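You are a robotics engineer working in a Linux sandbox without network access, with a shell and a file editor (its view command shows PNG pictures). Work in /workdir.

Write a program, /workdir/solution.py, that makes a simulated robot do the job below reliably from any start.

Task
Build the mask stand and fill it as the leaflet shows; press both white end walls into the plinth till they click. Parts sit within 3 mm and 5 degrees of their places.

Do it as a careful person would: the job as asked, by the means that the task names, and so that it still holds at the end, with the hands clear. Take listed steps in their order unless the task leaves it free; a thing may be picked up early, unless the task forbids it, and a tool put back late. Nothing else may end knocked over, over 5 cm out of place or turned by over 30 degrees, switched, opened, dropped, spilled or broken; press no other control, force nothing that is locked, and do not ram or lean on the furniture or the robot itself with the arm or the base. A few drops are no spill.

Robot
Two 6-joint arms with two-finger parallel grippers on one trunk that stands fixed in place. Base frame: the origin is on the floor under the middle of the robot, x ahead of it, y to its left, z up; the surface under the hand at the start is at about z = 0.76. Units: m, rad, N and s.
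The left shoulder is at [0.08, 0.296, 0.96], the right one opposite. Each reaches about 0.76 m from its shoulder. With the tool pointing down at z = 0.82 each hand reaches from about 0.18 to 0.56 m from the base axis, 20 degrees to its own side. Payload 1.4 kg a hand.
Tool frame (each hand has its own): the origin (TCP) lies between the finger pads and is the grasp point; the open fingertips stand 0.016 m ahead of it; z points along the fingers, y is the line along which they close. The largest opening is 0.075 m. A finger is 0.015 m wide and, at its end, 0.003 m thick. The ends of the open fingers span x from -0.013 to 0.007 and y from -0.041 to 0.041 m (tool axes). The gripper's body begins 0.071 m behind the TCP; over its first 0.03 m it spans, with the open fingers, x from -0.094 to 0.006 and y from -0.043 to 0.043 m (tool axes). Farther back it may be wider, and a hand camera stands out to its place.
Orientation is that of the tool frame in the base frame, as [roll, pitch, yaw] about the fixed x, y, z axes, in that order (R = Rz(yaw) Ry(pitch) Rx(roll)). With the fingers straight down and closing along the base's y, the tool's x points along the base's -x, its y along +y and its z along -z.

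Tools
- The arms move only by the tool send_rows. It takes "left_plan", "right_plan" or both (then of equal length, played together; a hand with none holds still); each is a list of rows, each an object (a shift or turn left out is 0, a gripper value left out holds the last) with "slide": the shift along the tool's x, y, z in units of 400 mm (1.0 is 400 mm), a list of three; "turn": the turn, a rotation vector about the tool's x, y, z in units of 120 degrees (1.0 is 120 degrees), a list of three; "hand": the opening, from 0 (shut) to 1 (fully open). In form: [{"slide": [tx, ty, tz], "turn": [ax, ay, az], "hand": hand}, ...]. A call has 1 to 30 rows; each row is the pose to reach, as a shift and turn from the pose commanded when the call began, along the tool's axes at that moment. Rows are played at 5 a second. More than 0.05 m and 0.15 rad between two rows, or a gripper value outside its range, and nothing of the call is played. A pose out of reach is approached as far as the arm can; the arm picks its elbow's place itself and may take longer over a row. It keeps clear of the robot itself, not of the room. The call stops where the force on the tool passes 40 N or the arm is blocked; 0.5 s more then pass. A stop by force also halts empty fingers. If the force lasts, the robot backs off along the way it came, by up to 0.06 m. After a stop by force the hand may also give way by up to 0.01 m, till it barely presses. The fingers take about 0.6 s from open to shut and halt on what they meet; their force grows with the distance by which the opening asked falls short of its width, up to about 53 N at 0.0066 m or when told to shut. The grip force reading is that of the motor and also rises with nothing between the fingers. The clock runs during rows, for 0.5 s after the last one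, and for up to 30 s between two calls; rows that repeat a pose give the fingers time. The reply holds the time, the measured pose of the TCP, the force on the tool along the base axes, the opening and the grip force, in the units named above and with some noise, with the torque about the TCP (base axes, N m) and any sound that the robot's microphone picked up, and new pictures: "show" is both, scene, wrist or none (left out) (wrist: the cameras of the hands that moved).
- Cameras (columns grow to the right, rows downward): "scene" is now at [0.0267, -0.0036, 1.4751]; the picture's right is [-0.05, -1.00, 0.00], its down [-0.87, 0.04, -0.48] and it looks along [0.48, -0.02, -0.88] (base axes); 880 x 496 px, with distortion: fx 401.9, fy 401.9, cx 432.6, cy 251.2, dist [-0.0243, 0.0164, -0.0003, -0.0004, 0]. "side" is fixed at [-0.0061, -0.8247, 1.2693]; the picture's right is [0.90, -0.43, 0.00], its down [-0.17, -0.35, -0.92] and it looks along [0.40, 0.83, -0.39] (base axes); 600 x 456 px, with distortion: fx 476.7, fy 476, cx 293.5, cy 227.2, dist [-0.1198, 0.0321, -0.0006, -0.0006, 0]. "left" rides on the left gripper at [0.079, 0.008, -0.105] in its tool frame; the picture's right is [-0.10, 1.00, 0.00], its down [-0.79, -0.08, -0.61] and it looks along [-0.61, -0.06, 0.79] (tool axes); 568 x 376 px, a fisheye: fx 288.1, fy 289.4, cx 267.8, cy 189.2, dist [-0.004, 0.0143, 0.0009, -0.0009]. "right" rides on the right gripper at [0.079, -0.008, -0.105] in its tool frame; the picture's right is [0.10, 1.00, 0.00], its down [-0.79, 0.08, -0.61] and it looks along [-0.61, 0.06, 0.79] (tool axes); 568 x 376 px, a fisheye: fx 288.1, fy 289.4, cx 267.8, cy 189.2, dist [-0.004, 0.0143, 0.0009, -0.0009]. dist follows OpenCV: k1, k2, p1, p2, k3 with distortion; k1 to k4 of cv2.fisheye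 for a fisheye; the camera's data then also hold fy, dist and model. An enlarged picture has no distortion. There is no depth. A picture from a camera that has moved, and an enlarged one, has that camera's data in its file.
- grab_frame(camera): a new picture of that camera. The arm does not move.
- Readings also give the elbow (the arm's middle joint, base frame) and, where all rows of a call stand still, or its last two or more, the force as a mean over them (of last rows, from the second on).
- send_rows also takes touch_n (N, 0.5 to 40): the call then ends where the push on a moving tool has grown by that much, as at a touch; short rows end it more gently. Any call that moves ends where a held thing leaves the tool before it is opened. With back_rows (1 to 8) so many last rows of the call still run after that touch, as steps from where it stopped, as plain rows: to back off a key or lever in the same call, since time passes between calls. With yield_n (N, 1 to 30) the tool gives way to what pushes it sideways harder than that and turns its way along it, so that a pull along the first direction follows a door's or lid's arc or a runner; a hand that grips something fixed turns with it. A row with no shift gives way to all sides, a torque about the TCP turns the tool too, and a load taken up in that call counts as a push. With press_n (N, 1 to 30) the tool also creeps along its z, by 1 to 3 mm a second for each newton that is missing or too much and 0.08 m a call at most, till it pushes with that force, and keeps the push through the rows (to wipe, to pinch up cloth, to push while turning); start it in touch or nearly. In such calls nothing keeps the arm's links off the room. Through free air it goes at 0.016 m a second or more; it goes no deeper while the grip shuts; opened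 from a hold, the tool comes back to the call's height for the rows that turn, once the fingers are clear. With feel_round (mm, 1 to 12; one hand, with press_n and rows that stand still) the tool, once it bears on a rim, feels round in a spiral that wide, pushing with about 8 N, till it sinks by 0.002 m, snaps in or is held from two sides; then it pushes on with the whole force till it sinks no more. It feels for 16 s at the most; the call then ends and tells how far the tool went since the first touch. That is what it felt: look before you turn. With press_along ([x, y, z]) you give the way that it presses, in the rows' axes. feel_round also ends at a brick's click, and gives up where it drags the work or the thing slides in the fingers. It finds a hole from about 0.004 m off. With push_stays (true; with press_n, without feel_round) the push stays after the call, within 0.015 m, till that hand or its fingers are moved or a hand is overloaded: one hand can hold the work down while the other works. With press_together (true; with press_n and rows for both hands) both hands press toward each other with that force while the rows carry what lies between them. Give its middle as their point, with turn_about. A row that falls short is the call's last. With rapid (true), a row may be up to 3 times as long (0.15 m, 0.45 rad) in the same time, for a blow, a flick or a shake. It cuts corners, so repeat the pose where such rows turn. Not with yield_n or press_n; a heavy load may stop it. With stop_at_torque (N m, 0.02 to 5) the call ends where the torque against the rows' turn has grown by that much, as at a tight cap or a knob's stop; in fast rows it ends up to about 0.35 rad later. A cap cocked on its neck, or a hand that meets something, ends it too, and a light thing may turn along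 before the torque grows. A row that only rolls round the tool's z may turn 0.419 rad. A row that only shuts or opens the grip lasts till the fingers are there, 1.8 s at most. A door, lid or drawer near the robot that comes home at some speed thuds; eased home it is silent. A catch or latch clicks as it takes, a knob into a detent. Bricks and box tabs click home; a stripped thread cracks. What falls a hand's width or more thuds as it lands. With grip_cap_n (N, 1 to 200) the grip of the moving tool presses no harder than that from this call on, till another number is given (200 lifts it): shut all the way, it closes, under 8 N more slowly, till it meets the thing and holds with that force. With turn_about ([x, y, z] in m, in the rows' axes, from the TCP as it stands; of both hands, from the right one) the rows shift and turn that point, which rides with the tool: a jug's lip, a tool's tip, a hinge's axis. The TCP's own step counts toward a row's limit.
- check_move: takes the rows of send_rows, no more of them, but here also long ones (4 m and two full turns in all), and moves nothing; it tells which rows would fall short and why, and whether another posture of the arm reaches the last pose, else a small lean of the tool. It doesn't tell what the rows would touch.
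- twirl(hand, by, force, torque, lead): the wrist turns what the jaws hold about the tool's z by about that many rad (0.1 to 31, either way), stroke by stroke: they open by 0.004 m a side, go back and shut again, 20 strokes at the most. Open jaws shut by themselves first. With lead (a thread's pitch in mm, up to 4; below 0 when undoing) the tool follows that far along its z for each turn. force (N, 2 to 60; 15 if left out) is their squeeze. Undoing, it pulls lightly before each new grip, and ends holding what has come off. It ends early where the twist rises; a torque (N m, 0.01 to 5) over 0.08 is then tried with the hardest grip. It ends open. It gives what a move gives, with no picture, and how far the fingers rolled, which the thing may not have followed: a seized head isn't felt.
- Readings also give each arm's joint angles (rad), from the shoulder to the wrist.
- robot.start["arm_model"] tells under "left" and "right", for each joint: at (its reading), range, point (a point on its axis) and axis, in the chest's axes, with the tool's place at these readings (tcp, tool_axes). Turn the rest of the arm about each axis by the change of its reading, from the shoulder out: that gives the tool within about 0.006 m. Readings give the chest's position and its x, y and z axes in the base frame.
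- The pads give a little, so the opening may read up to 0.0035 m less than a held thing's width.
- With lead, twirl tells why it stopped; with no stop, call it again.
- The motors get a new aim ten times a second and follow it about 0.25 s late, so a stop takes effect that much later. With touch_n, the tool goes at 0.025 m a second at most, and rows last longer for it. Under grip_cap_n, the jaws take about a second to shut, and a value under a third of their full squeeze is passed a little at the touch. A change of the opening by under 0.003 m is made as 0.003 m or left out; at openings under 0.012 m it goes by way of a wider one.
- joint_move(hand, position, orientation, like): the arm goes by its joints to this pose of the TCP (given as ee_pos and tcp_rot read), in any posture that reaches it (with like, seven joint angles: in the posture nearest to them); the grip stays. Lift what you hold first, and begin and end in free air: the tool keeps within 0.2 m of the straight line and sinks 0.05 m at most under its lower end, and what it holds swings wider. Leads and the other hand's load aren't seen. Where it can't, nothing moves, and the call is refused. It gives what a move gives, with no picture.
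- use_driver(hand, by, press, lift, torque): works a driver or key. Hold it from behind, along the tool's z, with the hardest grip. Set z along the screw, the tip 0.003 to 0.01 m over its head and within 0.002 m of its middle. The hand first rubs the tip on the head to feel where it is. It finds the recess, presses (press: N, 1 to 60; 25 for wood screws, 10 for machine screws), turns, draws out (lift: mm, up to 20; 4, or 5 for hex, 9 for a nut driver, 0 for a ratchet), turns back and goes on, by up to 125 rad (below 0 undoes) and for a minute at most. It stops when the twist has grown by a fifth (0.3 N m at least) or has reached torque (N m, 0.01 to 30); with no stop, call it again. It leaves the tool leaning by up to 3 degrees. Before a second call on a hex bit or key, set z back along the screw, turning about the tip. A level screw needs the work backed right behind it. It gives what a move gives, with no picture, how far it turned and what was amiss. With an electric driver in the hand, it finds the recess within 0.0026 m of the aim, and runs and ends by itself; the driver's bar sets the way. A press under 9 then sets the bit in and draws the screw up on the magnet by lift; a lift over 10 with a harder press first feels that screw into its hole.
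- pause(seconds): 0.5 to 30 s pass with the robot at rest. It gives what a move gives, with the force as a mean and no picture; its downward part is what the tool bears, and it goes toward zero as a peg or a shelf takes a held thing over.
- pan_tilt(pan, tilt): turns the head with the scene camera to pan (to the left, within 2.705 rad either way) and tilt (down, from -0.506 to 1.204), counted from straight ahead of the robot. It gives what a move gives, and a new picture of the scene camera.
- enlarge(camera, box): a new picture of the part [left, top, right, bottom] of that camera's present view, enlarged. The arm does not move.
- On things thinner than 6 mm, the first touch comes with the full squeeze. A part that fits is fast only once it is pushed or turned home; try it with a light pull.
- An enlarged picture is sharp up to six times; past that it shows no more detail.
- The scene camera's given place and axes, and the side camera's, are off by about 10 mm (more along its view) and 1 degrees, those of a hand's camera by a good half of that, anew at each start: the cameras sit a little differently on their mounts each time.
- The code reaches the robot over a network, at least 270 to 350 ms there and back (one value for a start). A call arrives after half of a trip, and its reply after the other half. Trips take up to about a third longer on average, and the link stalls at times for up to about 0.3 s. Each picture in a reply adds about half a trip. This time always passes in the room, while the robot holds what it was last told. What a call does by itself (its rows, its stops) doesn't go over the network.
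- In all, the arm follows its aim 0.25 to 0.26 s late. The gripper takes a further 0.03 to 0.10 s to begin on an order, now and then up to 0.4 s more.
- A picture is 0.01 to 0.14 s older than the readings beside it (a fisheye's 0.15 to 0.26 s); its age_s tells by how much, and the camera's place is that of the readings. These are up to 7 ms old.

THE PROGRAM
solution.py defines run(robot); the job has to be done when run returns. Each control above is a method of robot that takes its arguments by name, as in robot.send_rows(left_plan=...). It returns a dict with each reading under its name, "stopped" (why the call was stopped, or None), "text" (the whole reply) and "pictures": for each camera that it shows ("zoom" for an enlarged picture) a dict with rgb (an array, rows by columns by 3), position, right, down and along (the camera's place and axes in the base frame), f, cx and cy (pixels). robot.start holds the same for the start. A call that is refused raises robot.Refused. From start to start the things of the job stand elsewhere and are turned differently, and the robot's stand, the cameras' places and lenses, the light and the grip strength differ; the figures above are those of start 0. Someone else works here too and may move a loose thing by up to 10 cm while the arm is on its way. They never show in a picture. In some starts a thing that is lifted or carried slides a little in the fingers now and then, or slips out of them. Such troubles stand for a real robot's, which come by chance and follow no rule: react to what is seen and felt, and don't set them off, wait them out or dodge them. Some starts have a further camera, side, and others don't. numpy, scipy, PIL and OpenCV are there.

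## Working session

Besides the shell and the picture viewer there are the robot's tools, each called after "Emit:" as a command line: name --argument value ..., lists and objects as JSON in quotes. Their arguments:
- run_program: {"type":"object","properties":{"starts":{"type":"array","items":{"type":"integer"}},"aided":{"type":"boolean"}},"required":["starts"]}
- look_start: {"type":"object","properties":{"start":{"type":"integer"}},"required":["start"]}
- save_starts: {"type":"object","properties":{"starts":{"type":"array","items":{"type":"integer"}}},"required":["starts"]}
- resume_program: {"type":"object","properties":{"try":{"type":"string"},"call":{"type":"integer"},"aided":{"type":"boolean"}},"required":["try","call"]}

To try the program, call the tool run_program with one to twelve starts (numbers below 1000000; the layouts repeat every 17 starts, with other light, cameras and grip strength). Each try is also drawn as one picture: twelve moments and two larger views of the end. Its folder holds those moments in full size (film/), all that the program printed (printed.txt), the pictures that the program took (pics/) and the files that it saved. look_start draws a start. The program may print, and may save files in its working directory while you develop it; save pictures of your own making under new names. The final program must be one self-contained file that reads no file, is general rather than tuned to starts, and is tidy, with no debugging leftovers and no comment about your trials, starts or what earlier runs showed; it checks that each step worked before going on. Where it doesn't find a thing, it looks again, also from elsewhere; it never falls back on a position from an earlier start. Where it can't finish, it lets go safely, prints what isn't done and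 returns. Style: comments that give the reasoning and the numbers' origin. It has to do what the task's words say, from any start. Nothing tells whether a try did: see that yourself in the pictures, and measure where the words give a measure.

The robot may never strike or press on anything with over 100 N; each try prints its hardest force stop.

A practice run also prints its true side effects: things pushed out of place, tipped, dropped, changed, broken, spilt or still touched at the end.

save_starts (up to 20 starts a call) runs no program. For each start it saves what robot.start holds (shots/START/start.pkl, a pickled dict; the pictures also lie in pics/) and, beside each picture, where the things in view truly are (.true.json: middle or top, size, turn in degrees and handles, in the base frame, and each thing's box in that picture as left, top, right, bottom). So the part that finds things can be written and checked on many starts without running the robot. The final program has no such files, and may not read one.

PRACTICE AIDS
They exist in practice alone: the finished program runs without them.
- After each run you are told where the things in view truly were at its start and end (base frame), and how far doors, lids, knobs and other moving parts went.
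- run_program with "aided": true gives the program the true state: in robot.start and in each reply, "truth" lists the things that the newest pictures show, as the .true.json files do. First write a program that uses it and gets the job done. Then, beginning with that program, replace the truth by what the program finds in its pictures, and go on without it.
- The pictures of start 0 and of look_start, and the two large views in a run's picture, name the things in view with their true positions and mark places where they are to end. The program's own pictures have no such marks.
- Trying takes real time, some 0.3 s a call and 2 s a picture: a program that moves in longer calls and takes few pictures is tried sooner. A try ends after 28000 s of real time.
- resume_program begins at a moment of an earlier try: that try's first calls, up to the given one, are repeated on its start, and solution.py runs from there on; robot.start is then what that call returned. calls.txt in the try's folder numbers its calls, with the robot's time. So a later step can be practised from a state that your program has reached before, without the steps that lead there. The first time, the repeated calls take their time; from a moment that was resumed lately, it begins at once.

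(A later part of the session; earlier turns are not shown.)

View /workdir/runs/071_start2052/film.png

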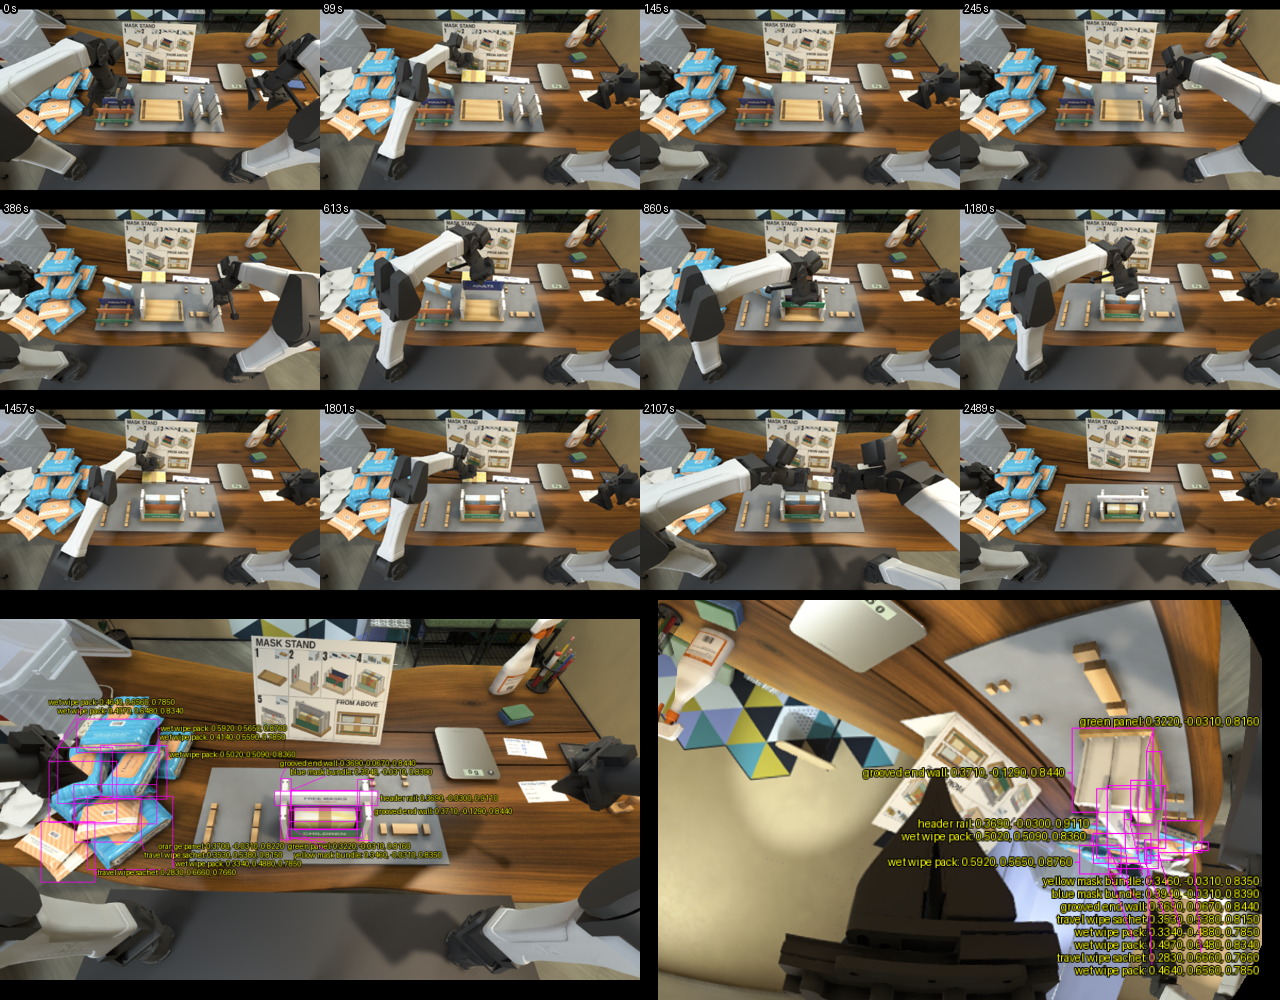

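```bash
cd /workdir; ls; wc -l solution.py src/*.py; diff -rq src src_bak_071
```

```text
dev
pics
runs
shots
solution.py
src
src_bak_063
src_bak_067
src_bak_071
start0
v
  2898 solution.py
    12 src/00_head.py
   113 src/10_geometry.py
    85 src/20_kinematics.py
   137 src/30_shapes.py
    51 src/35_parts.py
   277 src/40_vision.py
    81 src/50_clearance.py
   245 src/55_search.py
   243 src/60_arm.py
   126 src/65_route.py
   311 src/70_bench.py
   254 src/80_grips.py
   131 src/85_survey.py
   347 src/87_fingertips.py
   426 src/90_steps.py
    82 src/99_run.py
  5819 total
```

```bash
cd /workdir; cat src/87_fingertips.py
```

```text
# --------------------------------------------- working with the fingertips

# The shut fingers in the tool's frame: they are 5.5 mm thick together at their
# end, and a third more for each millimetre behind it.
SHUT_FINGERS = np.vstack([FINGER_SIDE + np.outer(
    side * (2.75 * MM + (16 * MM - FINGER_SIDE[:, 2]) / 6), Y) for side in (-1, 1)])
FINGER_RIDGES = np.array(list(product((0, 0.37), (-1 / 6, 1 / 6), [1])))  # towards the end
TIP = np.array([1.5, 0, 16]) * MM
HARDEST_PRESS = 37  # N as the arm reads it; the robot stops at 40


def touching(turns, spot, normal, among=True):
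    """Poses of the hand, so turned, that have their fingertips over a spot and
    just touch the plane through it. Only some points of the fingers may count."""
    heights = (SHUT_FINGERS - TIP) @ turns[:, :3, :3].transpose(0, 2, 1) @ normal
    hands = turns.copy()
    hands[:, :3, 3] = (spot - turns[:, :3, :3] @ TIP
                       - np.outer(np.where(among, heights, 0).min(1), normal))
    return hands


def choose_finger(bench, wall):
    """The free arm that can best press on a wall, and its hand's pose. Off the
    middle it takes up to twice the force, so the notch is the best place."""
    ways = []
    for y, z, along, yaws in ((0, 120, 8, (0, 180)), (-28, 130, 15, range(0, 360, 45)),
                              (28, 130, 15, range(0, 360, 45))):
        leans = np.array(list(product(along * np.arange(-2, 3), range(-45, 46, 15), yaws)))
        hands = wall.T @ touching(np.array([spin(X, a) @ spin(Y, b) @ spin(Z, c) @ DOWN
                                            for a, b, c in leans * DEG]),
                                  np.array([0, y, z]) * MM, Z)
        for arm in (arm for arm in bench.arms if not arm.load):
            obstacles = bench.obstacles(arm, [wall], parked=True)
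            # The farther out an arm has to reach, the softer it is.
            costs = (abs(y) / 10 + (leans[:, 0] / 1.5 / along) ** 2 + (leans[:, 1] / 25) ** 2
                     + np.linalg.norm(wall.T[:2, 3] - arm.chain.shoulder[:2]) / 0.05 + sum(
                         awkwardness(arm, at(z=z) @ hands, 0, obstacles) for z in (0.002, 0.03)))
            ways += [(cost, arm, hand) for cost, hand in zip(costs, hands) if cost < np.inf]
    if not ways:
        raise Trouble(f"no hand can press on the {wall.name}")
    return min(ways, key=lambda way: way[0])[1:]


def press_down(bench, arm, most):
    """Press straight down, 4 N harder each time, till a click is heard or the
    hand reads the most that is allowed. Returns the force that was reached."""
    rest, (turns, give) = arm.q + arm.sag, arm.bend(-Z, apply(arm.hand, TIP))
    heard = len(bench.robot.sounds)
    # What the aim leads by, in newtons; up to a third of that is lost on the way.
    lead, felt, longest = 0, 0, min(1.5 * most, 0.19 / np.linalg.norm(give))
    while felt < most - 1.5 and lead < longest and "snap" not in bench.robot.sounds[heard:]:
        more = 4 if lead else 12
        if (lead + more) * turns[1] > 0.19:
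            # A shoulder that trails by more counts as blocked, and is stopped
            # half a second later. If a click is owing, the rest comes at once.
            if bench.robot.latched == 2:
                break
            more = np.inf
        more = min(more, most - felt, longest - lead + 0.1)
        try:
            arm.play(rest + np.outer(lead + more * np.array([0.5, 1, 1, 1, 1]), turns))
        except Trouble:
            arm.regain()
            lead, felt = 0, felt + 0.8 * more
            break
        lead, felt = lead + more, np.linalg.norm(arm.reply[arm.side + "_contact_force"])
        print("push", arm.side, round(lead), round(felt))
    arm.play(rest + np.outer(np.linspace(lead, 0, 5)[1:], turns))
    return felt


def press_on(bench, wall, most):
    """Press on a wall with shut fingers. Returns the force that was reached."""
    if wall.T is None:
        raise Trouble("the plinth is not to be seen")
    arm, hand = choose_finger(bench, wall)
    spot = inverse(wall.T) @ hand
    bench.park(bench.other(arm))
    bench.travel(arm, at(z=0.025) @ hand, 0)
    bench.look(arm, [bench.plinth, wall], bench.with_plinth(wall))
    # The fingers settle 6 mm over the wall's top, and creep down from there.
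    hover = at(z=wall.shape.high[2] + 0.006 - apply(spot, TIP)[2]) @ wall.T @ spot
    for allowed in (0.7, 1.0, 1.3):
        arm.glide(hover, 0.005)
        if np.linalg.norm(gap(hover, arm.hand)[:2]) < allowed * MM:
            break
    arm.creep(arm.joints(line(arm.hand, at(z=-0.003) @ wall.T @ spot, 0.002, 0.01)))
    print("touch", arm.side, apply(spot, TIP) / MM, spot[:3, 2], gap(wall.T @ spot, arm.hand)[:3] / MM)
    resting = arm.hand
    force = press_down(bench, arm, most)
    arm.creep(arm.joints(line(resting, at(z=0.025) @ resting, 0.005, 0.01)))
    print("again", wall.name, arm.side[0], force)
    return force


def click_walls(bench, anyway=False):
    """See to it that both walls have clicked and stay so.

    A nudge at a wall's top can spring its catch. That is heard but can't be
    seen, so after a pop both walls are in doubt. A wall is cleared by a click;
    or, as a click may go unheard, by staying silent under a much harder press
    than it took at first.
    """
    robot, doubtful = bench.robot, bench.walls
    if robot.latched == 2 and not anyway:
        return
    # While one hand is full, the other may be too far off to succeed.
    for retry in range(2 if any(arm.load for arm in bench.arms) else 6):
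        for wall in doubtful:
            robot.sounds.clear()
            ample, force = min(wall.click_force + 8, HARDEST_PRESS - 4), 0
            try:
                force = press_on(bench, wall, HARDEST_PRESS if retry else ample + 3)
            except Trouble:
                with suppress(Trouble):
                    survey(bench)
            if "snap" in robot.sounds and wall.click_force == np.inf:
                wall.click_force = force or HARDEST_PRESS
            if "pop" in robot.sounds:
                doubtful = bench.walls
            firm = retry and force > ample and wall.click_force < np.inf
            if robot.sounds[-1] == "snap" if robot.sounds else firm:
                doubtful = [other for other in doubtful if other is not wall]
            if robot.latched == 2 and (retry or not anyway):
                return
        if robot.latched == 2 or not doubtful:
            robot.latched = 2
            return
    raise Trouble("the walls don't both click")


def lying(bench, part):
    """The board's far edge, the pose of a lying bundle as seen from there,
    and the two lower corners of its foot, the nearer one first. Top and foot
    are alike, so the side towards the board is taken for the foot."""
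    edge, middle = bench.board.T @ at(BOARD.high[0]), at(*part.shape.middle)
    T = max((inverse(edge) @ part.T @ middle @ flip @ inverse(middle)
             for flip in [at()] + [spin(axis, np.pi) for axis in (X, Y, Z)]),
            key=lambda T: T[0, 2] - T[2, 0] + T[0, 0] + T[2, 2])
    part.T = edge @ T
    corners = apply(T, part.shape.high * [[1, -1, 0], [1, 1, 0]])
    return edge, T, corners[np.argsort(corners[:, 0])]


# A stroke of the fingers: the spot on a bundle's side where they bear and that
# side's normal, the poses that the bundle goes through, and the force in each.
Stroke = namedtuple("Stroke", "spot normal poses forces")
CLAMP = 4  # N, several times its weight, keeps a bundle between edge and fingers


def shove(bench, part):
    """The stroke that lays a bundle square to the board's far edge and just
    beyond it. Where the leaflet leaves no room, it goes sideways instead."""
    edge, T, corners = lying(bench, part)
    long, yaw = part.shape.high[1], heading(T[:3, 1]) - 90 * DEG
    # A bar that is pushed near one end turns about the far third of its length.
    pivot = np.array([0.3, 0.7]) @ corners
    ahead = max(0.008 - pivot[0], 0)
    goal = at(ahead) @ turned_about(pivot, Z, -yaw) @ T
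    lever = long ** 2 / 3 * yaw / max(goal[0, 3] - T[0, 3], MM)
    spot, normal = np.clip(lever, 0.02 - long, long - 0.02) * Y, -Z
    leaflet = bench.leaflet
    if leaflet.T is not None and Boxes.riding(edge @ goal, part.shape.bounds).clearance(
            Boxes.riding(leaflet.T, LEAFLET.bounds))[0] < 0.003:
        sheet, own = (apply(inverse(edge), thing.corners)[:, 1] for thing in (leaflet, part))
        side = np.copysign(1, own.mean() - sheet.mean())  # the leaflet's nearer end
        far = min((side * sheet).max() + 0.012 - (side * own).min(), 0.09)
        goal = T @ at(y=side * far)
        spot, normal = part.shape.middle - side * long * Y, -side * Y
    poses = edge @ np.array([T] + line(T, goal, 0.003, 0.03))
    return Stroke(spot, normal, poses, np.zeros((len(poses), 3)))


def tip_up(bench, part):
    """The stroke that draws a bundle's foot square against the board's edge
    and tips it over that, to 75 degrees at first."""
    edge, T, corners = lying(bench, part)
    rise, yaw = np.arcsin(T[2, 2]), heading(T[:3, 1]) - 90 * DEG
    slide = max(corners[0, 0] - BOARD_THICK * MM * np.tan(rise), 0)
    poses = [T] + line(T, at(-slide) @ T, 0.003, 1)
    poses += [turned_about(corners[0] - slide * X, Z, -angle) @ poses[-1]
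              for angle in np.linspace(0, yaw, int(abs(yaw) / 0.02) + 2)[1:]]
    tipping = [spin(Y, -angle) @ poses[-1] for angle in np.linspace(0, 75 * DEG - rise, 30)]
    sizes = CLAMP * np.r_[np.zeros(len(poses)), np.linspace(0, 1, 5), np.ones(30)]
    poses = np.array(poses + tipping[:1] * 5 + tipping)
    # The fingers bear 15 mm below the upper face; less where the bundle leans
    # on the leaflet and leaves them little room. To save reach, they bear up to
    # an eighth of its length off the middle, towards the nearer shoulder; any
    # more, and its other end slides down the edge.
    aside = min(apply(inverse(part.T), [arm.chain.shoulder for arm in bench.arms])[:, 1], key=abs)
    spot = np.array([-MM - 0.01 * np.sin(rise), np.clip(aside / 5, *part.shape.bounds[:, 1] / 4),
                     part.shape.high[2]])
    towards = -unit((poses @ at(*spot))[:, :3, 3] * [1, 0, 1]) @ edge[:3, :3].T
    return Stroke(spot, Z, edge @ poses, sizes[:, None] * towards)


def next_stroke(bench, part):
    _, T, corners = lying(bench, part)
    print("lying", corners.ravel() / MM, T[:3, 2])
    on_board = corners[0, 0] < 0 and corners[0, 2] > -BOARD_THICK * MM / 2
    return shove if on_board or abs(T[0, 1]) > np.sin(16 * DEG) else tip_up


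def stroking(part, stroke, T, turns):
    """The poses of the hand, so turned, while the bundle is in a pose."""
    turns = inverse(T) @ turns
    beside = ((SHUT_FINGERS - TIP) @ turns[:, 0, :3].T).T + stroke.spot[0] > part.shape.low[0]
    return T @ touching(turns, stroke.spot, stroke.normal, beside)


def hand_turns(bench, part):
    """For each arm, ways to turn its hand that lean away from its shoulder."""
    return {arm: np.array([
        spin(Z, heading(part.T[:3, 3] - arm.chain.shoulder) + swing * DEG)
        @ spin(Y, -tilt * DEG) @ spin(Z, yaw * DEG) @ DOWN for swing, tilt, yaw in product(
            range(-45, 46, 15), range(0, 61, 3), range(-90, 91, 15))]) for arm in bench.arms}


def choose_stroker(bench, part, stroke, choices):
    """The arm for a stroke, and how its hand is turned throughout. It has to
    lean forward to reach, but fingers that overhang the bundle's upper edge at
    a slope near 40 degrees slide over it. They may brush the leaflet, which is
    light enough to give way."""
    found, first = [], stroke.poses[0]
    body = np.vstack([HAND_BODY, HAND_CAMERA])
    for arm, turns in choices.items():
        obstacles = bench.obstacles(arm, [part], parked=True)
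        firm = bench.obstacles(arm, [part, bench.leaflet], parked=True)
        ridges = FINGER_RIDGES @ (inverse(first) @ turns)[:, :3, :3].transpose(0, 2, 1)
        slope = np.arctan2(ridges @ stroke.normal, ridges @ X).max(1).clip(0)
        costs = (slope / (25 * DEG)) ** 4 + awkwardness(
            arm, stroking(part, stroke, first, turns) @ at(z=-0.04), 0, obstacles, -0.005)
        for T in stroke.poses[np.linspace(0, len(stroke.poses) - 1, 5).astype(int)]:
            can = np.isfinite(costs)
            if can.any():
                hands = stroking(part, stroke, T, turns[can])
                room = Boxes.riding(hands, body).clearance(Boxes.riding(T, part.shape.bounds))
                costs[can] += np.where(room > 0.006, (
                    awkwardness(arm, hands, 0, firm, -MM)
                    + awkwardness(arm, hands, 0, obstacles, -0.025) / 3) / 3, np.inf)
        found.append((costs.min(), arm, turns[costs.argmin()]))
    cost, arm, turned = min(found, key=lambda way: way[0])
    print("stroker", arm.side, "%.1f" % cost, turned[:3, 2], turned[:3, 0], "slope 0")
    if cost == np.inf:
        raise Trouble(f"no hand can get at the lying {part.name}")
    return arm, turned[None]


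def size_up(bench, arm, part):
    """Fit a bundle that is being tipped, and may be ten degrees off. Its foot
    bears on the board's edge, so it can only turn about that and slide on it."""
    views = [bench.hand_view(arm), bench.head_view(part.corners, 30)]
    hand = Prior(arm.camera, arm.camera.T, 2, 0.5)
    for deg, tries in ((7, 300), (2, 60)):
        T = lying(bench, part)[1]
        x, _, z = apply(inverse(T), T[1, 3] * Y)
        part.T = part.T @ at(z=z)
        fit = Fit(views, bench.things, bench.things, [part, arm.camera],
                  [hand, Prior(part, part.T, (2, 2, 0.3), (0.3, deg, 1), about=at(x))], tries)
    print("sized", "%d %.2f" % fit.support(part))
    return fit.shows(part, 0.65)


def set_upright(bench, arm, part, aim):
    """Go on tipping by sight, from the joints' present aim. The bundle will
    stand up to 13 mm over the edge. It falls back from 4 degrees outward, and
    also on the rebound from 1 degree inward; so it is left a degree short."""
    for _ in range(5):
        if not size_up(bench, arm, part):
            return
        edge, T, _ = lying(bench, part)
        short = np.arctan2(T[0, 2], T[2, 2]) - DEG
        tip = apply(inverse(edge) @ arm.hand, TIP)
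        print("short", round(short / DEG, 1), _.ravel() / MM, apply(inverse(T), tip) / MM)
        if not 1.5 * DEG < abs(short) < 45 * DEG:
            return
        short *= 0.85  # it goes easier towards the end
        turns = [spin(Y, -angle) for angle in np.linspace(0, short, int(abs(short) / 0.03) + 3)]
        q = arm.joints([shifted(arm.hand, edge[:3, :3] @ (apply(R, tip) - tip)) for R in turns])
        arm.creep(aim + q - q[0], aim)
        aim, part.T = aim + q[-1] - q[0], edge @ turns[-1] @ T


def make_stroke(bench, part):
    kind = next_stroke(bench, part)
    arm, turned = choose_stroker(bench, part, kind(bench, part), hand_turns(bench, part))

    def over_start(height):
        """The hand's pose so high over a spot 4 mm beside the stroke's start."""
        stroke = kind(bench, part)
        return shifted(stroking(part, stroke, part.T, turned)[0],
                       0.004 * part.T[:3, :3] @ stroke.normal + height * Z)

    bench.park(bench.other(arm))
    bench.travel(arm, way_out(arm, over_start(0.015), 0, bench.obstacles(arm), 0.035), 0)
    bench.confirm(arm, part)
    if next_stroke(bench, part) is not kind:
        return
    # The tremor that settles the hand must not shake the leaflet, or a bundle
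    # that leans on it sinks. So the hand settles 15 mm up and creeps from there.
    for allowed in (1.5, 2, 3):
        # The looks may show that the arm has less reach than its readings tell.
        hinge = unit(np.cross(part.T[:3, 3] - arm.chain.shoulder, Z))
        turned = choose_stroker(bench, part, kind(bench, part), {arm: np.array(
            [spin(hinge, lean * DEG) @ turned[0] for lean in range(0, 10, 2)])})[1]
        arm.glide(over_start(0.015), 0.005)
        bench.look(arm, [part], part.corners)
        print("start", gap(over_start(0.015), arm.hand)[:3] / MM, part.T[:3, 2])
        if np.linalg.norm(gap(over_start(0.015), arm.hand)[:2]) < allowed * MM:
            break
    # Friction may hold a stretched arm several millimetres too high.
    height = 0
    for _ in range(3):
        arm.creep(arm.joints(line(arm.hand, over_start(height), 0.002, 0.01)))
        above = gap(over_start(0), arm.hand)[2]
        print("startz", gap(over_start(0), arm.hand)[:3] / MM, arm.q[2])
        if above < 2 * MM:
            break
        height -= min(above, 5 * MM)
    stroke = kind(bench, part)
    hands = np.vstack([stroking(part, stroke, T, turned) for T in stroke.poses])
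    q = arm.joints(hands) + arm.bend(stroke.forces, apply(arm.hand, TIP))[0]
    arm.creep(q)
    print("end", gap(hands[-1], arm.hand)[:3] / MM)
    part.T = stroke.poses[-1]
    # Fingers that have slipped off have sprung away by their lead.
    if kind is tip_up and apart(hands[-1], arm.hand)[0] < 0.018:
        set_upright(bench, arm, part, q[-1])
    clear = shifted(arm.hand, 0.01 * part.T[:3, :3] @ stroke.normal)
    arm.creep(arm.joints([arm.hand] * 2 + line(arm.hand, clear, 0.001, 1)))
    away = way_out(arm, clear, 0, bench.obstacles(arm), 0.035)
    arm.creep(arm.joints(line(clear, away, 0.005, 1)))
    part.T = None
    survey(bench)
    identify(bench, bench.leaflet, bench.head_view())


def stand_up(bench, part):
    """A bundle that lies flat is too big for the fingers. It is stood up
    against the 10 mm step at the board's far edge."""
    for _ in range(6):
        if part.T is not None and part.T[2, 2] < 0.7:
            make_stroke(bench, part)
    if part.T is None or part.T[2, 2] < 0.7:
        raise Trouble(f"the {part.name} does not stand up")
```

```bash
cd /workdir; grep -nE "^(lying|stroker|start|startz|end|short|sized) " runs/071_start2052/log.txt | head -120 | cut -c1-170; ls runs/071_start2052 | head -50
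```

```text
51:lying [  1.47 -33.25  -9.73   6.17 116.66 -11.46] [ 0.98 -0.03  0.21]
52:stroker left 2.5 [ 0.37 -0.56 -0.74] [ 0.3   0.83 -0.47] slope 0
56:lying [  1.14 -33.32  -9.57   5.7  116.6  -11.43] [ 0.98 -0.03  0.21]
57:stroker left 2.4 [ 0.37 -0.56 -0.74] [ 0.3   0.83 -0.47] slope 0
61:start [ 1.51 -0.88 -1.53] [ 0.98 -0.01  0.21]
62:stroker left 2.4 [ 0.37 -0.56 -0.74] [ 0.3   0.83 -0.47] slope 0
66:start [-1.36 -0.05  0.35] [ 0.98 -0.01  0.21]
68:startz [ 0.82 -0.84  5.34] 0.7347554372354441
70:startz [ 1.82 -0.83  4.73] 0.7457982815742212
72:startz [ 4.45 -2.63  3.2 ] 0.7564075695373972
74:end [-24.52  10.04 -39.33]
102:lying [  2.07 -32.82 -11.13   3.03 117.18 -11.41] [ 1.   -0.01  0.02]
103:stroker left 6.9 [ 0.37 -0.56 -0.74] [ 0.3   0.83 -0.47] slope 0
108:lying [  0.2  -34.62 -11.1    0.38 115.38 -11.3 ] [ 1.   -0.    0.01]
109:stroker left 7.0 [ 0.37 -0.56 -0.74] [ 0.3   0.83 -0.47] slope 0
113:start [-0.28 -0.56  0.59] [1.   0.01 0.01]
115:startz [ 3.61 -5.46 11.43] 0.7141204408137016
117:startz [ 3.18 -4.04  8.64] 0.7024377750229841
119:startz [ 5.3  -5.34  4.71] 0.7147940358929172
121:end [-26.09  10.83 -43.04]
500:lying [  4.53 -34.62 -13.76   6.02 115.37 -14.66] [ 1.   -0.01  0.09]
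501:stroker left 4.2 [ 0.37 -0.56 -0.74] [ 0.3   0.83 -0.47] slope 0
505:lying [  2.49 -34.85 -11.35   3.61 115.14 -12.64] [ 1.   -0.01  0.09]
506:stroker left 6.0 [ 0.41 -0.58 -0.7 ] [ 0.33  0.81 -0.48] slope 0
510:start [ 3.74 -0.82  2.21] [1.   0.01 0.09]
511:stroker left 5.9 [ 0.41 -0.58 -0.7 ] [ 0.33  0.81 -0.48] slope 0
515:start [ 0.44 -0.23 -3.87] [1.   0.01 0.09]
517:startz [ 0.16  0.08 -3.57] 0.7136512907270838
519:end [-23.04   9.3  -37.64]
532:lying [  5.48 -35.16 -14.34   5.8  114.84 -14.61] [ 1.   -0.    0.09]
533:stroker left 4.1 [ 0.37 -0.56 -0.74] [ 0.3   0.83 -0.47] slope 0
537:lying [  2.28 -35.26 -11.29   3.   114.74 -11.91] [ 1.   -0.    0.09]
538:stroker left 6.0 [ 0.41 -0.58 -0.7 ] [ 0.33  0.81 -0.48] slope 0
542:start [ 0.96 -1.06 -1.21] [1.   0.01 0.09]
544:startz [ 0.08 -0.38 -5.61] 0.7024338507234906
546:end [ 6.57 -0.17  0.7 ]
547:sized 478 0.73
548:short 21.0 [  8.63 115.7   -3.64  11.41 -34.27  -4.09] [-5.52 17.67 90.9 ]
550:sized 316 0.77
551:short -4.2 [ 11.56 115.44  -0.02  13.35 -34.55   0.93] [ 2.34 17.96 93.85]
553:sized 322 0.80
554:short -3.2 [ 11.7  115.96   0.85  15.4  -34.     1.01] [ 1.06 19.15 92.19]
556:sized 322 0.80
557:short -1.3 [ 11.22 115.65  -0.88  13.93 -34.32  -0.69] [ 2.51 19.03 93.14]
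567:lying [  7.92 115.83 -10.69  10.03 -34.16 -10.57] [ 1.    0.01 -0.  ]
568:stroker left 7.9 [ 0.39 -0.59 -0.71] [ 0.31  0.81 -0.5 ] slope 0
572:lying [  8.32 115.97 -10.85  10.14 -34.01 -11.13] [1.   0.01 0.01]
573:stroker left 7.5 [ 0.39 -0.59 -0.71] [ 0.31  0.81 -0.5 ] slope 0
577:start [-2.37  0.44 -9.84] [1.   0.02 0.01]
578:stroker left 7.5 [ 0.39 -0.59 -0.71] [ 0.31  0.81 -0.5 ] slope 0
582:start [ 1.37 -0.12  0.6 ] [1.   0.02 0.01]
584:startz [ 6.82 -2.93 13.96] 0.7444618470246757
586:startz [ 1.78 -1.4   4.33] 0.7622327238739183
588:startz [ 4.27 -1.97  3.6 ] 0.7603092434170605
590:end [-23.28  10.21 -36.86]
599:lying [ -0.77 -35.74 -10.73  -0.18 114.26 -10.76] [ 1. -0.  0.]
600:stroker left 6.4 [ 0.37 -0.56 -0.74] [ 0.3   0.83 -0.47] slope 0
604:lying [ -0.11 -35.8  -11.3   -0.07 114.2  -10.99] [ 1.   -0.    0.01]
605:stroker left 6.0 [ 0.37 -0.56 -0.74] [ 0.3   0.83 -0.47] slope 0
609:start [2.06 0.52 4.85] [1.   0.01 0.01]
610:stroker left 6.0 [ 0.37 -0.56 -0.74] [ 0.3   0.83 -0.47] slope 0
614:start [ 1.71 -1.57  3.21] [1.   0.01 0.01]
615:stroker left 6.0 [ 0.37 -0.56 -0.74] [ 0.3   0.83 -0.47] slope 0
619:start [-3.88 -0.47 -8.69] [1.   0.01 0.01]
621:startz [ 5.64 -2.19 11.36] 0.7069141702772332
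623:startz [ 0.98  0.08 -1.38] 0.7436670849303241
625:end [-24.83  10.98 -38.94]
637:lying [ -0.73 113.53 -10.2   -0.68 -36.47 -11.  ] [1. 0. 0.]
638:stroker left 6.4 [ 0.37 -0.56 -0.74] [ 0.31  0.83 -0.47] slope 0
642:lying [ -0.25 113.56 -10.77  -0.18 -36.44 -11.35] [1.   0.   0.01]
643:stroker left 6.0 [ 0.37 -0.56 -0.74] [ 0.31  0.83 -0.47] slope 0
647:start [-0.88 -1.55 -0.34] [1.   0.01 0.01]
648:stroker left 5.9 [ 0.37 -0.56 -0.74] [ 0.31  0.83 -0.47] slope 0
652:start [2.47 2.31 6.63] [1.   0.01 0.01]
653:stroker left 5.9 [ 0.37 -0.56 -0.74] [ 0.31  0.83 -0.47] slope 0
657:start [ 0.78 -1.03  1.84] [1.   0.01 0.01]
659:startz [ 2.59 -0.84  7.3 ] 0.7350380914408849
661:startz [ 2.6  -1.5   2.79] 0.7452615309367331
663:startz [ 1.42 -1.17 -2.2 ] 0.7498618856769419
665:end [-23.4   10.78 -38.11]
678:lying [-10.82 -37.21   0.6   -9.24 112.78  -0.27] [ 1.   -0.01 -0.01]
679:stroker left 1.1 [ 0.44 -0.23 -0.87] [ 0.24  0.96 -0.13] slope 0
683:lying [ -9.73 114.71   1.07  -8.76 -35.28  -0.88] [ 1.    0.01 -0.01]
684:stroker left 1.1 [ 0.44 -0.23 -0.87] [ 0.24  0.96 -0.13] slope 0
688:start [-6.24  3.97  4.49] [ 1.   -0.01 -0.06]
689:stroker left 1.0 [ 0.47 -0.24 -0.85] [ 0.25  0.96 -0.14] slope 0
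693:start [-0.55 -0.21 -0.  ] [ 1.   -0.01 -0.06]
695:startz [ 0.46 -0.17  1.62] 1.4886724439115486
697:end [ 0.47 -2.31  3.88]
734:lying [ 15.69 -37.39 -10.74  16.63 112.6  -11.65] [ 1.   -0.01  0.01]
735:stroker left 7.9 [ 0.39 -0.59 -0.71] [ 0.31  0.81 -0.5 ] slope 0
740:lying [ 14.93 112.17 -10.91  14.94 -37.83 -11.21] [ 1.   -0.    0.01]
741:stroker left 7.9 [ 0.39 -0.59 -0.71] [ 0.31  0.81 -0.5 ] slope 0
745:start [ 0.86 -0.8   2.98] [1.   0.01 0.01]
747:startz [ 0.94 -1.26  4.34] 0.6493980983480034
749:startz [ 1.84 -1.55  3.92] 0.6601524293192547
751:startz [ 4.75 -3.41  2.78] 0.6649094363901971
753:end [-26.45  10.51 -40.19]
783:lying [ -0.35 111.45 -11.17  -0.31 -38.55 -10.77] [1.   0.   0.01]
784:stroker left 5.9 [ 0.36 -0.56 -0.74] [ 0.31  0.83 -0.47] slope 0
789:lying [ -0.5  -38.26 -11.6   -0.34 111.74 -11.04] [ 1.   -0.    0.01]
790:stroker left 6.0 [ 0.36 -0.56 -0.74] [ 0.31  0.83 -0.47] slope 0
794:start [-1.78  0.44 -7.18] [1.   0.01 0.01]
795:stroker left 5.9 [ 0.36 -0.56 -0.74] [ 0.31  0.83 -0.47] slope 0
799:start [0.3  0.94 2.38] [1.   0.01 0.01]
801:startz [ 2.62 -0.05  6.46] 0.7393093217453138
803:startz [ 4.43 -1.2   2.34] 0.7394992380449874
805:startz [ 1.72 -0.18 -3.53] 0.7512887126409161
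807:end [-23.14  10.05 -38.12]
834:lying [ -0.   -39.36 -11.     0.27 110.64 -11.52] [ 1.   -0.    0.01]
835:stroker left 5.8 [ 0.36 -0.56 -0.74] [ 0.31  0.83 -0.47] slope 0
840:lying [ -0.42 -38.96 -11.99  -0.31 111.03 -11.04] [ 1.   -0.    0.01]
841:stroker left 6.0 [ 0.36 -0.56 -0.74] [ 0.31  0.83 -0.47] slope 0
845:start [ 1.45 -1.08  2.81] [1.   0.01 0.01]
846:stroker left 5.9 [ 0.36 -0.56 -0.74] [ 0.31  0.83 -0.47] slope 0
850:start [ 1.05  3.07 -3.55] [1.   0.01 0.01]
851:stroker left 5.9 [ 0.36 -0.56 -0.74] [ 0.31  0.83 -0.47] slope 0
855:start [-0.15 -1.1   2.11] [1.   0.01 0.01]
857:startz [ 2.34 -1.78  3.48] 0.7626083542854957
859:startz [ 0.84 -1.08  2.  ] 0.7510851052468056
calls.txt
cp_017.pkl
cp_037.pkl
cp_063.pkl
cp_067.pkl
cp_118.pkl
cp_188.pkl
cp_245.pkl
cp_303.pkl
cp_387.pkl
cp_397.pkl
cp_469.pkl
cp_485.pkl
cp_512.pkl
cp_533.pkl
cp_556.pkl
cp_580.pkl
cp_598.pkl
cp_604.pkl
cp_626.pkl
cp_654.pkl
cp_685.pkl
cp_702.pkl
cp_725.pkl
cp_736.pkl
cp_763.pkl
cp_839.pkl
d081.pkl
d086.pkl
d091.pkl
d107.pkl
d111.pkl
d131.pkl
d135.pkl
d140.pkl
d149.pkl
d153.pkl
d205.pkl
d210.pkl
d214.pkl
d222.pkl
d226.pkl
d230.pkl
d234.pkl
d238.pkl
d259.pkl
d264.pkl
d268.pkl
d276.pkl
d280.pkl
```

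```bash
cd /workdir; cat src/60_arm.py; cat dev/flow.py
```

```text
# ---------------------------------------------------------------- the arms

class Trouble(Exception):
    """A step did not work out."""


class Listener:
    """The robot's controls, with an ear for the walls' catches: each takes
    with a snap and springs with a pop."""

    def __init__(self, robot):
        self.controls, self.start = robot, robot.start
        self.sounds = []  # those since the list was last cleared
        self.latched = 0  # how many catches hold

    def call(self, control, **arguments):
        try:
            reply = getattr(self.controls, control)(**arguments)
        except self.controls.Refused as refusal:
            raise Trouble(f"{control} was refused ({refusal})") from refusal
        for sound in re.findall("snap|pop", " ".join(re.findall("heard: (.*)", reply["text"]))):
            self.sounds.append(sound)
            self.latched = np.clip(self.latched + (1 if sound == "snap" else -1), 0, 2)
        return reply


class Calibration:
    """Where the hand truly is, given its readings.

    The readings err by millimetres and degrees. The hand's camera shows the
    true pose; a shift of the base, offsets of the joints and a shift of the
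    tool are fitted to all that it has shown.
    """

    SPREAD = np.r_[np.array([12, 12, 3]) * MM, np.array([0.3, 0.3, 1]) * DEG,
                   np.array([1, 1, 1, 2, 2, 3]) * DEG,
                   np.ones(3) * 2 * MM, np.ones(3) * 1.5 * DEG]
    NOISE = np.r_[np.ones(3) * 1.5 * MM, np.ones(3) * 0.35 * DEG]

    def __init__(self, chain):
        self.chain = chain
        self.held, self.pull = np.diag(self.SPREAD ** -2), np.zeros(18)
        self.base, self.offsets, self.tool = np.eye(4), np.zeros(6), np.eye(4)

    def hands(self, q):
        return self.base @ self.chain.forward(q + self.offsets) @ self.tool

    def solve(self, hands):
        """As Chain.solve, for true poses of the hand."""
        q, links = self.chain.solve(inverse(self.base) @ hands
                                    @ inverse(self.tool))
        return q - self.offsets, apply(self.base, links)

    def slopes(self, q):
        T = self.chain.forward(q)[0]
        base = np.eye(6)
        base[:3, 3:] = np.cross(T[:3, 3], np.eye(3))
        return np.c_[base, self.chain.jacobian(q), np.kron(np.eye(2), T[:3, :3])]

    def learn(self, q, hand):
        A = self.slopes(q) / self.NOISE[:, None]
        known = np.linalg.solve(self.held, self.pull)
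        miss = gap(self.hands(q)[0], hand) / self.NOISE
        self.held += A.T @ A
        self.pull += A.T @ (miss + A @ known)
        base, self.offsets, tool = np.linalg.solve(self.held, self.pull).reshape(3, 6)
        self.base, self.tool = nudged(np.eye(4), base), nudged(np.eye(4), tool)

    def doubt(self, q):
        """How many millimetres and degrees the estimate may be off."""
        A = self.slopes(q)
        spread = np.sqrt(np.diag(A @ np.linalg.solve(self.held, A.T))
                         + self.NOISE ** 2)
        return spread[:3].max() / MM, spread[3:].max() / DEG


class Arm:
    """One arm, moved by true poses of its hand."""

    # Friction lets each joint rest this far (rad) either side of its aim. A
    # tremor of twice that, fading out, leaves the tool within half a
    # millimetre. Shoulder and elbow swing against each other to keep it small.
    TREMOR = np.array([4.5, 12, -10.5, 13, 9, 8]) * 1e-3
    FADE = np.linspace(2.4, 0.8, 10)
    STIFFNESS = np.array([80.0, 80, 80, 10, 10, 10])  # N m per rad
    WIDEST = 75 * MM

    def __init__(self, robot, side):
        self.robot, self.side = robot, side
        start = robot.start
        chest = pose(np.array(start["chest axes"]).T, start["chest position"])
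        self.chain = Chain(start["arm_model"][side], chest)
        self.calibration = Calibration(self.chain)
        self.note(start)
        self.given_mount = inverse(self.read) @ camera_pose(start["pictures"][side])
        self.mount, self.mount_match = self.given_mount, 0.0
        self.camera = Body(side + " camera")
        self.order = self.read      # the pose last commanded
        self.adrift = True          # ... which is only a guess at times
        self.sag = np.zeros(6)      # aim less reading of the joints, at rest
        self.leftover = np.zeros(6)  # what the calibration misses just here
        self.load = self.grip = None  # the held part, and the hand in its frame
        self.width = 0.0            # of the part, between the fingers
        self.play_room = 0.0        # how far each finger may open from it

    def note(self, reply):
        self.reply = reply
        angles = Rotation.from_euler("xyz", reply[self.side + "_tcp_rot"])
        self.read = pose(angles.as_matrix(), reply[self.side + "_ee_pos"])
        self.q = self.chain.solve(self.read)[0][0]
        self.opening = reply[self.side + "_gripper_width"]

    @property
    def hand(self):
        return nudged(self.calibration.hands(self.q)[0], self.leftover)

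    def holds(self):
        """Whether the fingers stand as far apart as the load is wide there.
        The pads give by up to 3.5 mm."""
        return max(self.width - 5 * MM, 0.4 * MM) < self.opening < self.width + 4 * MM

    def saw_hand_at(self, hand, surely):
        if surely:
            self.calibration.learn(self.q, hand)
        self.leftover = gap(self.calibration.hands(self.q)[0], hand)

    def joints(self, hands):
        return self.calibration.solve(nudged(hands, -self.leftover))[0]

    def spare(self, hands):
        return self.chain.spare(self.joints(hands))

    def bend(self, force, point):
        """How far each joint, and with them a point that rides with the hand,
        yields to a force on that point. To push with a force, the joints'
        aims have to lead by just as much."""
        q = self.q + self.calibration.offsets
        J, tool = self.chain.jacobian(q), self.calibration.base @ self.chain.forward(q)[0]
        J = J[:3] + np.cross(J[3:].T, point - tool[:3, 3]).T
        turns = force @ J / self.STIFFNESS
        return turns, turns @ J.T

    def boxes(self, hands, opening, as_read=False):
        """The arm from the middle of its upper link on, at each pose of the
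        hand: where it truly is, or else where its readings put it."""
        hands = np.reshape(hands, (-1, 4, 4))
        q, links = self.calibration.solve(hands)
        if as_read:
            hands = self.chain.forward(q)
            links = self.chain.solve(hands)[1]
        elbow, wrist, cross = links.transpose(1, 0, 2)
        hinge = unit(np.cross(Z, cross - self.chain.points[0]))
        # The wrist's link runs 0.0735 m down and 0.04 m back to the crossing;
        # the sideways hinge's motor sticks out 0.1 m ahead of that.
        outward = rotated(unit(wrist - cross), hinge,
                          np.array(90 * DEG + np.arctan2(0.04, 0.0735)))
        links = (((self.chain.shoulder + elbow) / 2, elbow, 0.04),
                 (elbow, wrist, 0.036), (wrist, cross, 0.04),
                 (cross, cross + 0.07 * outward, 0.034))
        sets = [Boxes.riding(hands, hand_boxes(opening))]
        for start, end, half in links:
            along = unit(end - start)
            axes = np.stack([along, hinge, np.cross(along, hinge)], 2)
            halves = np.full(start.shape, half)
            halves[:, 0] = np.linalg.norm(end - start, axis=1) / 2 + 0.8 * half
            sets.append(Boxes((start + end)[:, None] / 2, axes[:, None],
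                              halves[:, None]))
        return Boxes.join(sets)

    def gap_to(self, hands, other, there, opening):
        """The least gap to the other arm with its hand there. The robot's own
        guard goes by the readings, and stops the arms where these boxes
        overlap by about 10 mm; so that gap counts too."""
        return min(self.boxes(hands, opening, as_read).clearance(
            other.boxes(there, opening, as_read)).min() + 0.01 * as_read
            for as_read in (False, True))

    def play(self, aims, opening=None, **options):
        """Send rows of joint aims."""
        low, high = self.chain.limits.T
        orders = []
        for T in self.chain.forward(np.clip(aims, low + 0.004, high - 0.004)):
            orders += line(([self.order] + orders)[-1], T, 0.048, 0.145)
        for first in range(0, len(orders), 30):
            rows = []
            for T in orders[first:first + 30]:
                step = inverse(self.order) @ T
                rows.append({"slide": (step[:3, 3] / 0.4).tolist(),
                             "turn": (turn_vector(step) / (120 * DEG)).tolist()})
                if opening is not None:
                    rows[-1]["hand"] = float(np.clip(opening / self.WIDEST, 0, 1))
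            self.note(self.robot.call("send_rows", **{self.side + "_plan": rows}, **options))
            self.order = T
            if self.load:
                self.load.T = self.hand @ inverse(self.grip)
            if self.reply["stopped"] or "out of reach" in self.reply["text"]:
                self.order, self.adrift = self.read, True
                raise Trouble(f"the {self.side} arm was stopped: "
                              f"{self.reply['stopped'] or 'out of reach'}")

    def regain(self):
        """Make the commanded pose known again, by an order in the base frame.
        That is refused next to the other arm; the guess has to do there."""
        q = np.clip(self.q + self.sag, *(self.chain.limits + [0.02, -0.02]).T)
        T = self.chain.forward(q)[0]
        angles = Rotation.from_matrix(T[:3, :3]).as_euler("xyz")
        with suppress(Trouble):
            self.note(self.robot.call(
                "joint_move", hand=self.side, position=T[:3, 3].tolist(),
                orientation=angles.tolist(), like=np.insert(q, 2, 0).tolist()))
            self.adrift = bool(self.reply["stopped"])
            self.order = self.read if self.adrift else T

    def follow(self, q, tremor=0.0, free=True, **options):
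        """Go through joint angles, trembling on the way if asked, and settle
        at the last. If that is in free air, the sag is noted."""
        sizes = np.r_[np.full(len(q), tremor), self.FADE, 0]
        sizes *= (-1) ** np.arange(len(sizes))[::-1]
        q = np.vstack([q] + [q[-1]] * (len(self.FADE) + 1))
        self.play(q + self.sag + np.outer(sizes, self.TREMOR), **options)
        if free:
            self.sag += 0.45 * np.clip(q[-1] - self.q, -0.02, 0.02)

    def creep(self, q, start=None):
        """Go through joint angles with no tremor, which would shake what the
        hand touches. Instead, each moving joint's aim leads by its friction.
        A hand that is pushing starts from its aim, not from where it is."""
        way = np.vstack([self.q if start is None else start, q, q[-1], q[-1]])
        lead = np.clip((way[3:] - way[:-3]) / 0.004, -1, 1) * abs(self.TREMOR)
        self.play(np.vstack([q + lead, q[-1] + lead[-1]]) + self.sag)

    def glide(self, goal, pace=0.012, **options):
        """Move the hand along a straight line, so many metres to a row."""
        hands = line(self.hand, goal, pace, pace * 4)
        if self.spare(hands).min() < -0.01:
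            raise Trouble(f"the {self.side} arm can't reach that far")
        self.follow(self.joints(hands), **options)

    def set_opening(self, opening, **options):
        aim = self.chain.solve(self.order)[0]
        self.play(np.repeat(aim, 3, 0), opening, **options)
import sys; sys.path.insert(0,'/workdir/dev')
import shim; from shim import *
def run(robot): full(robot)
```

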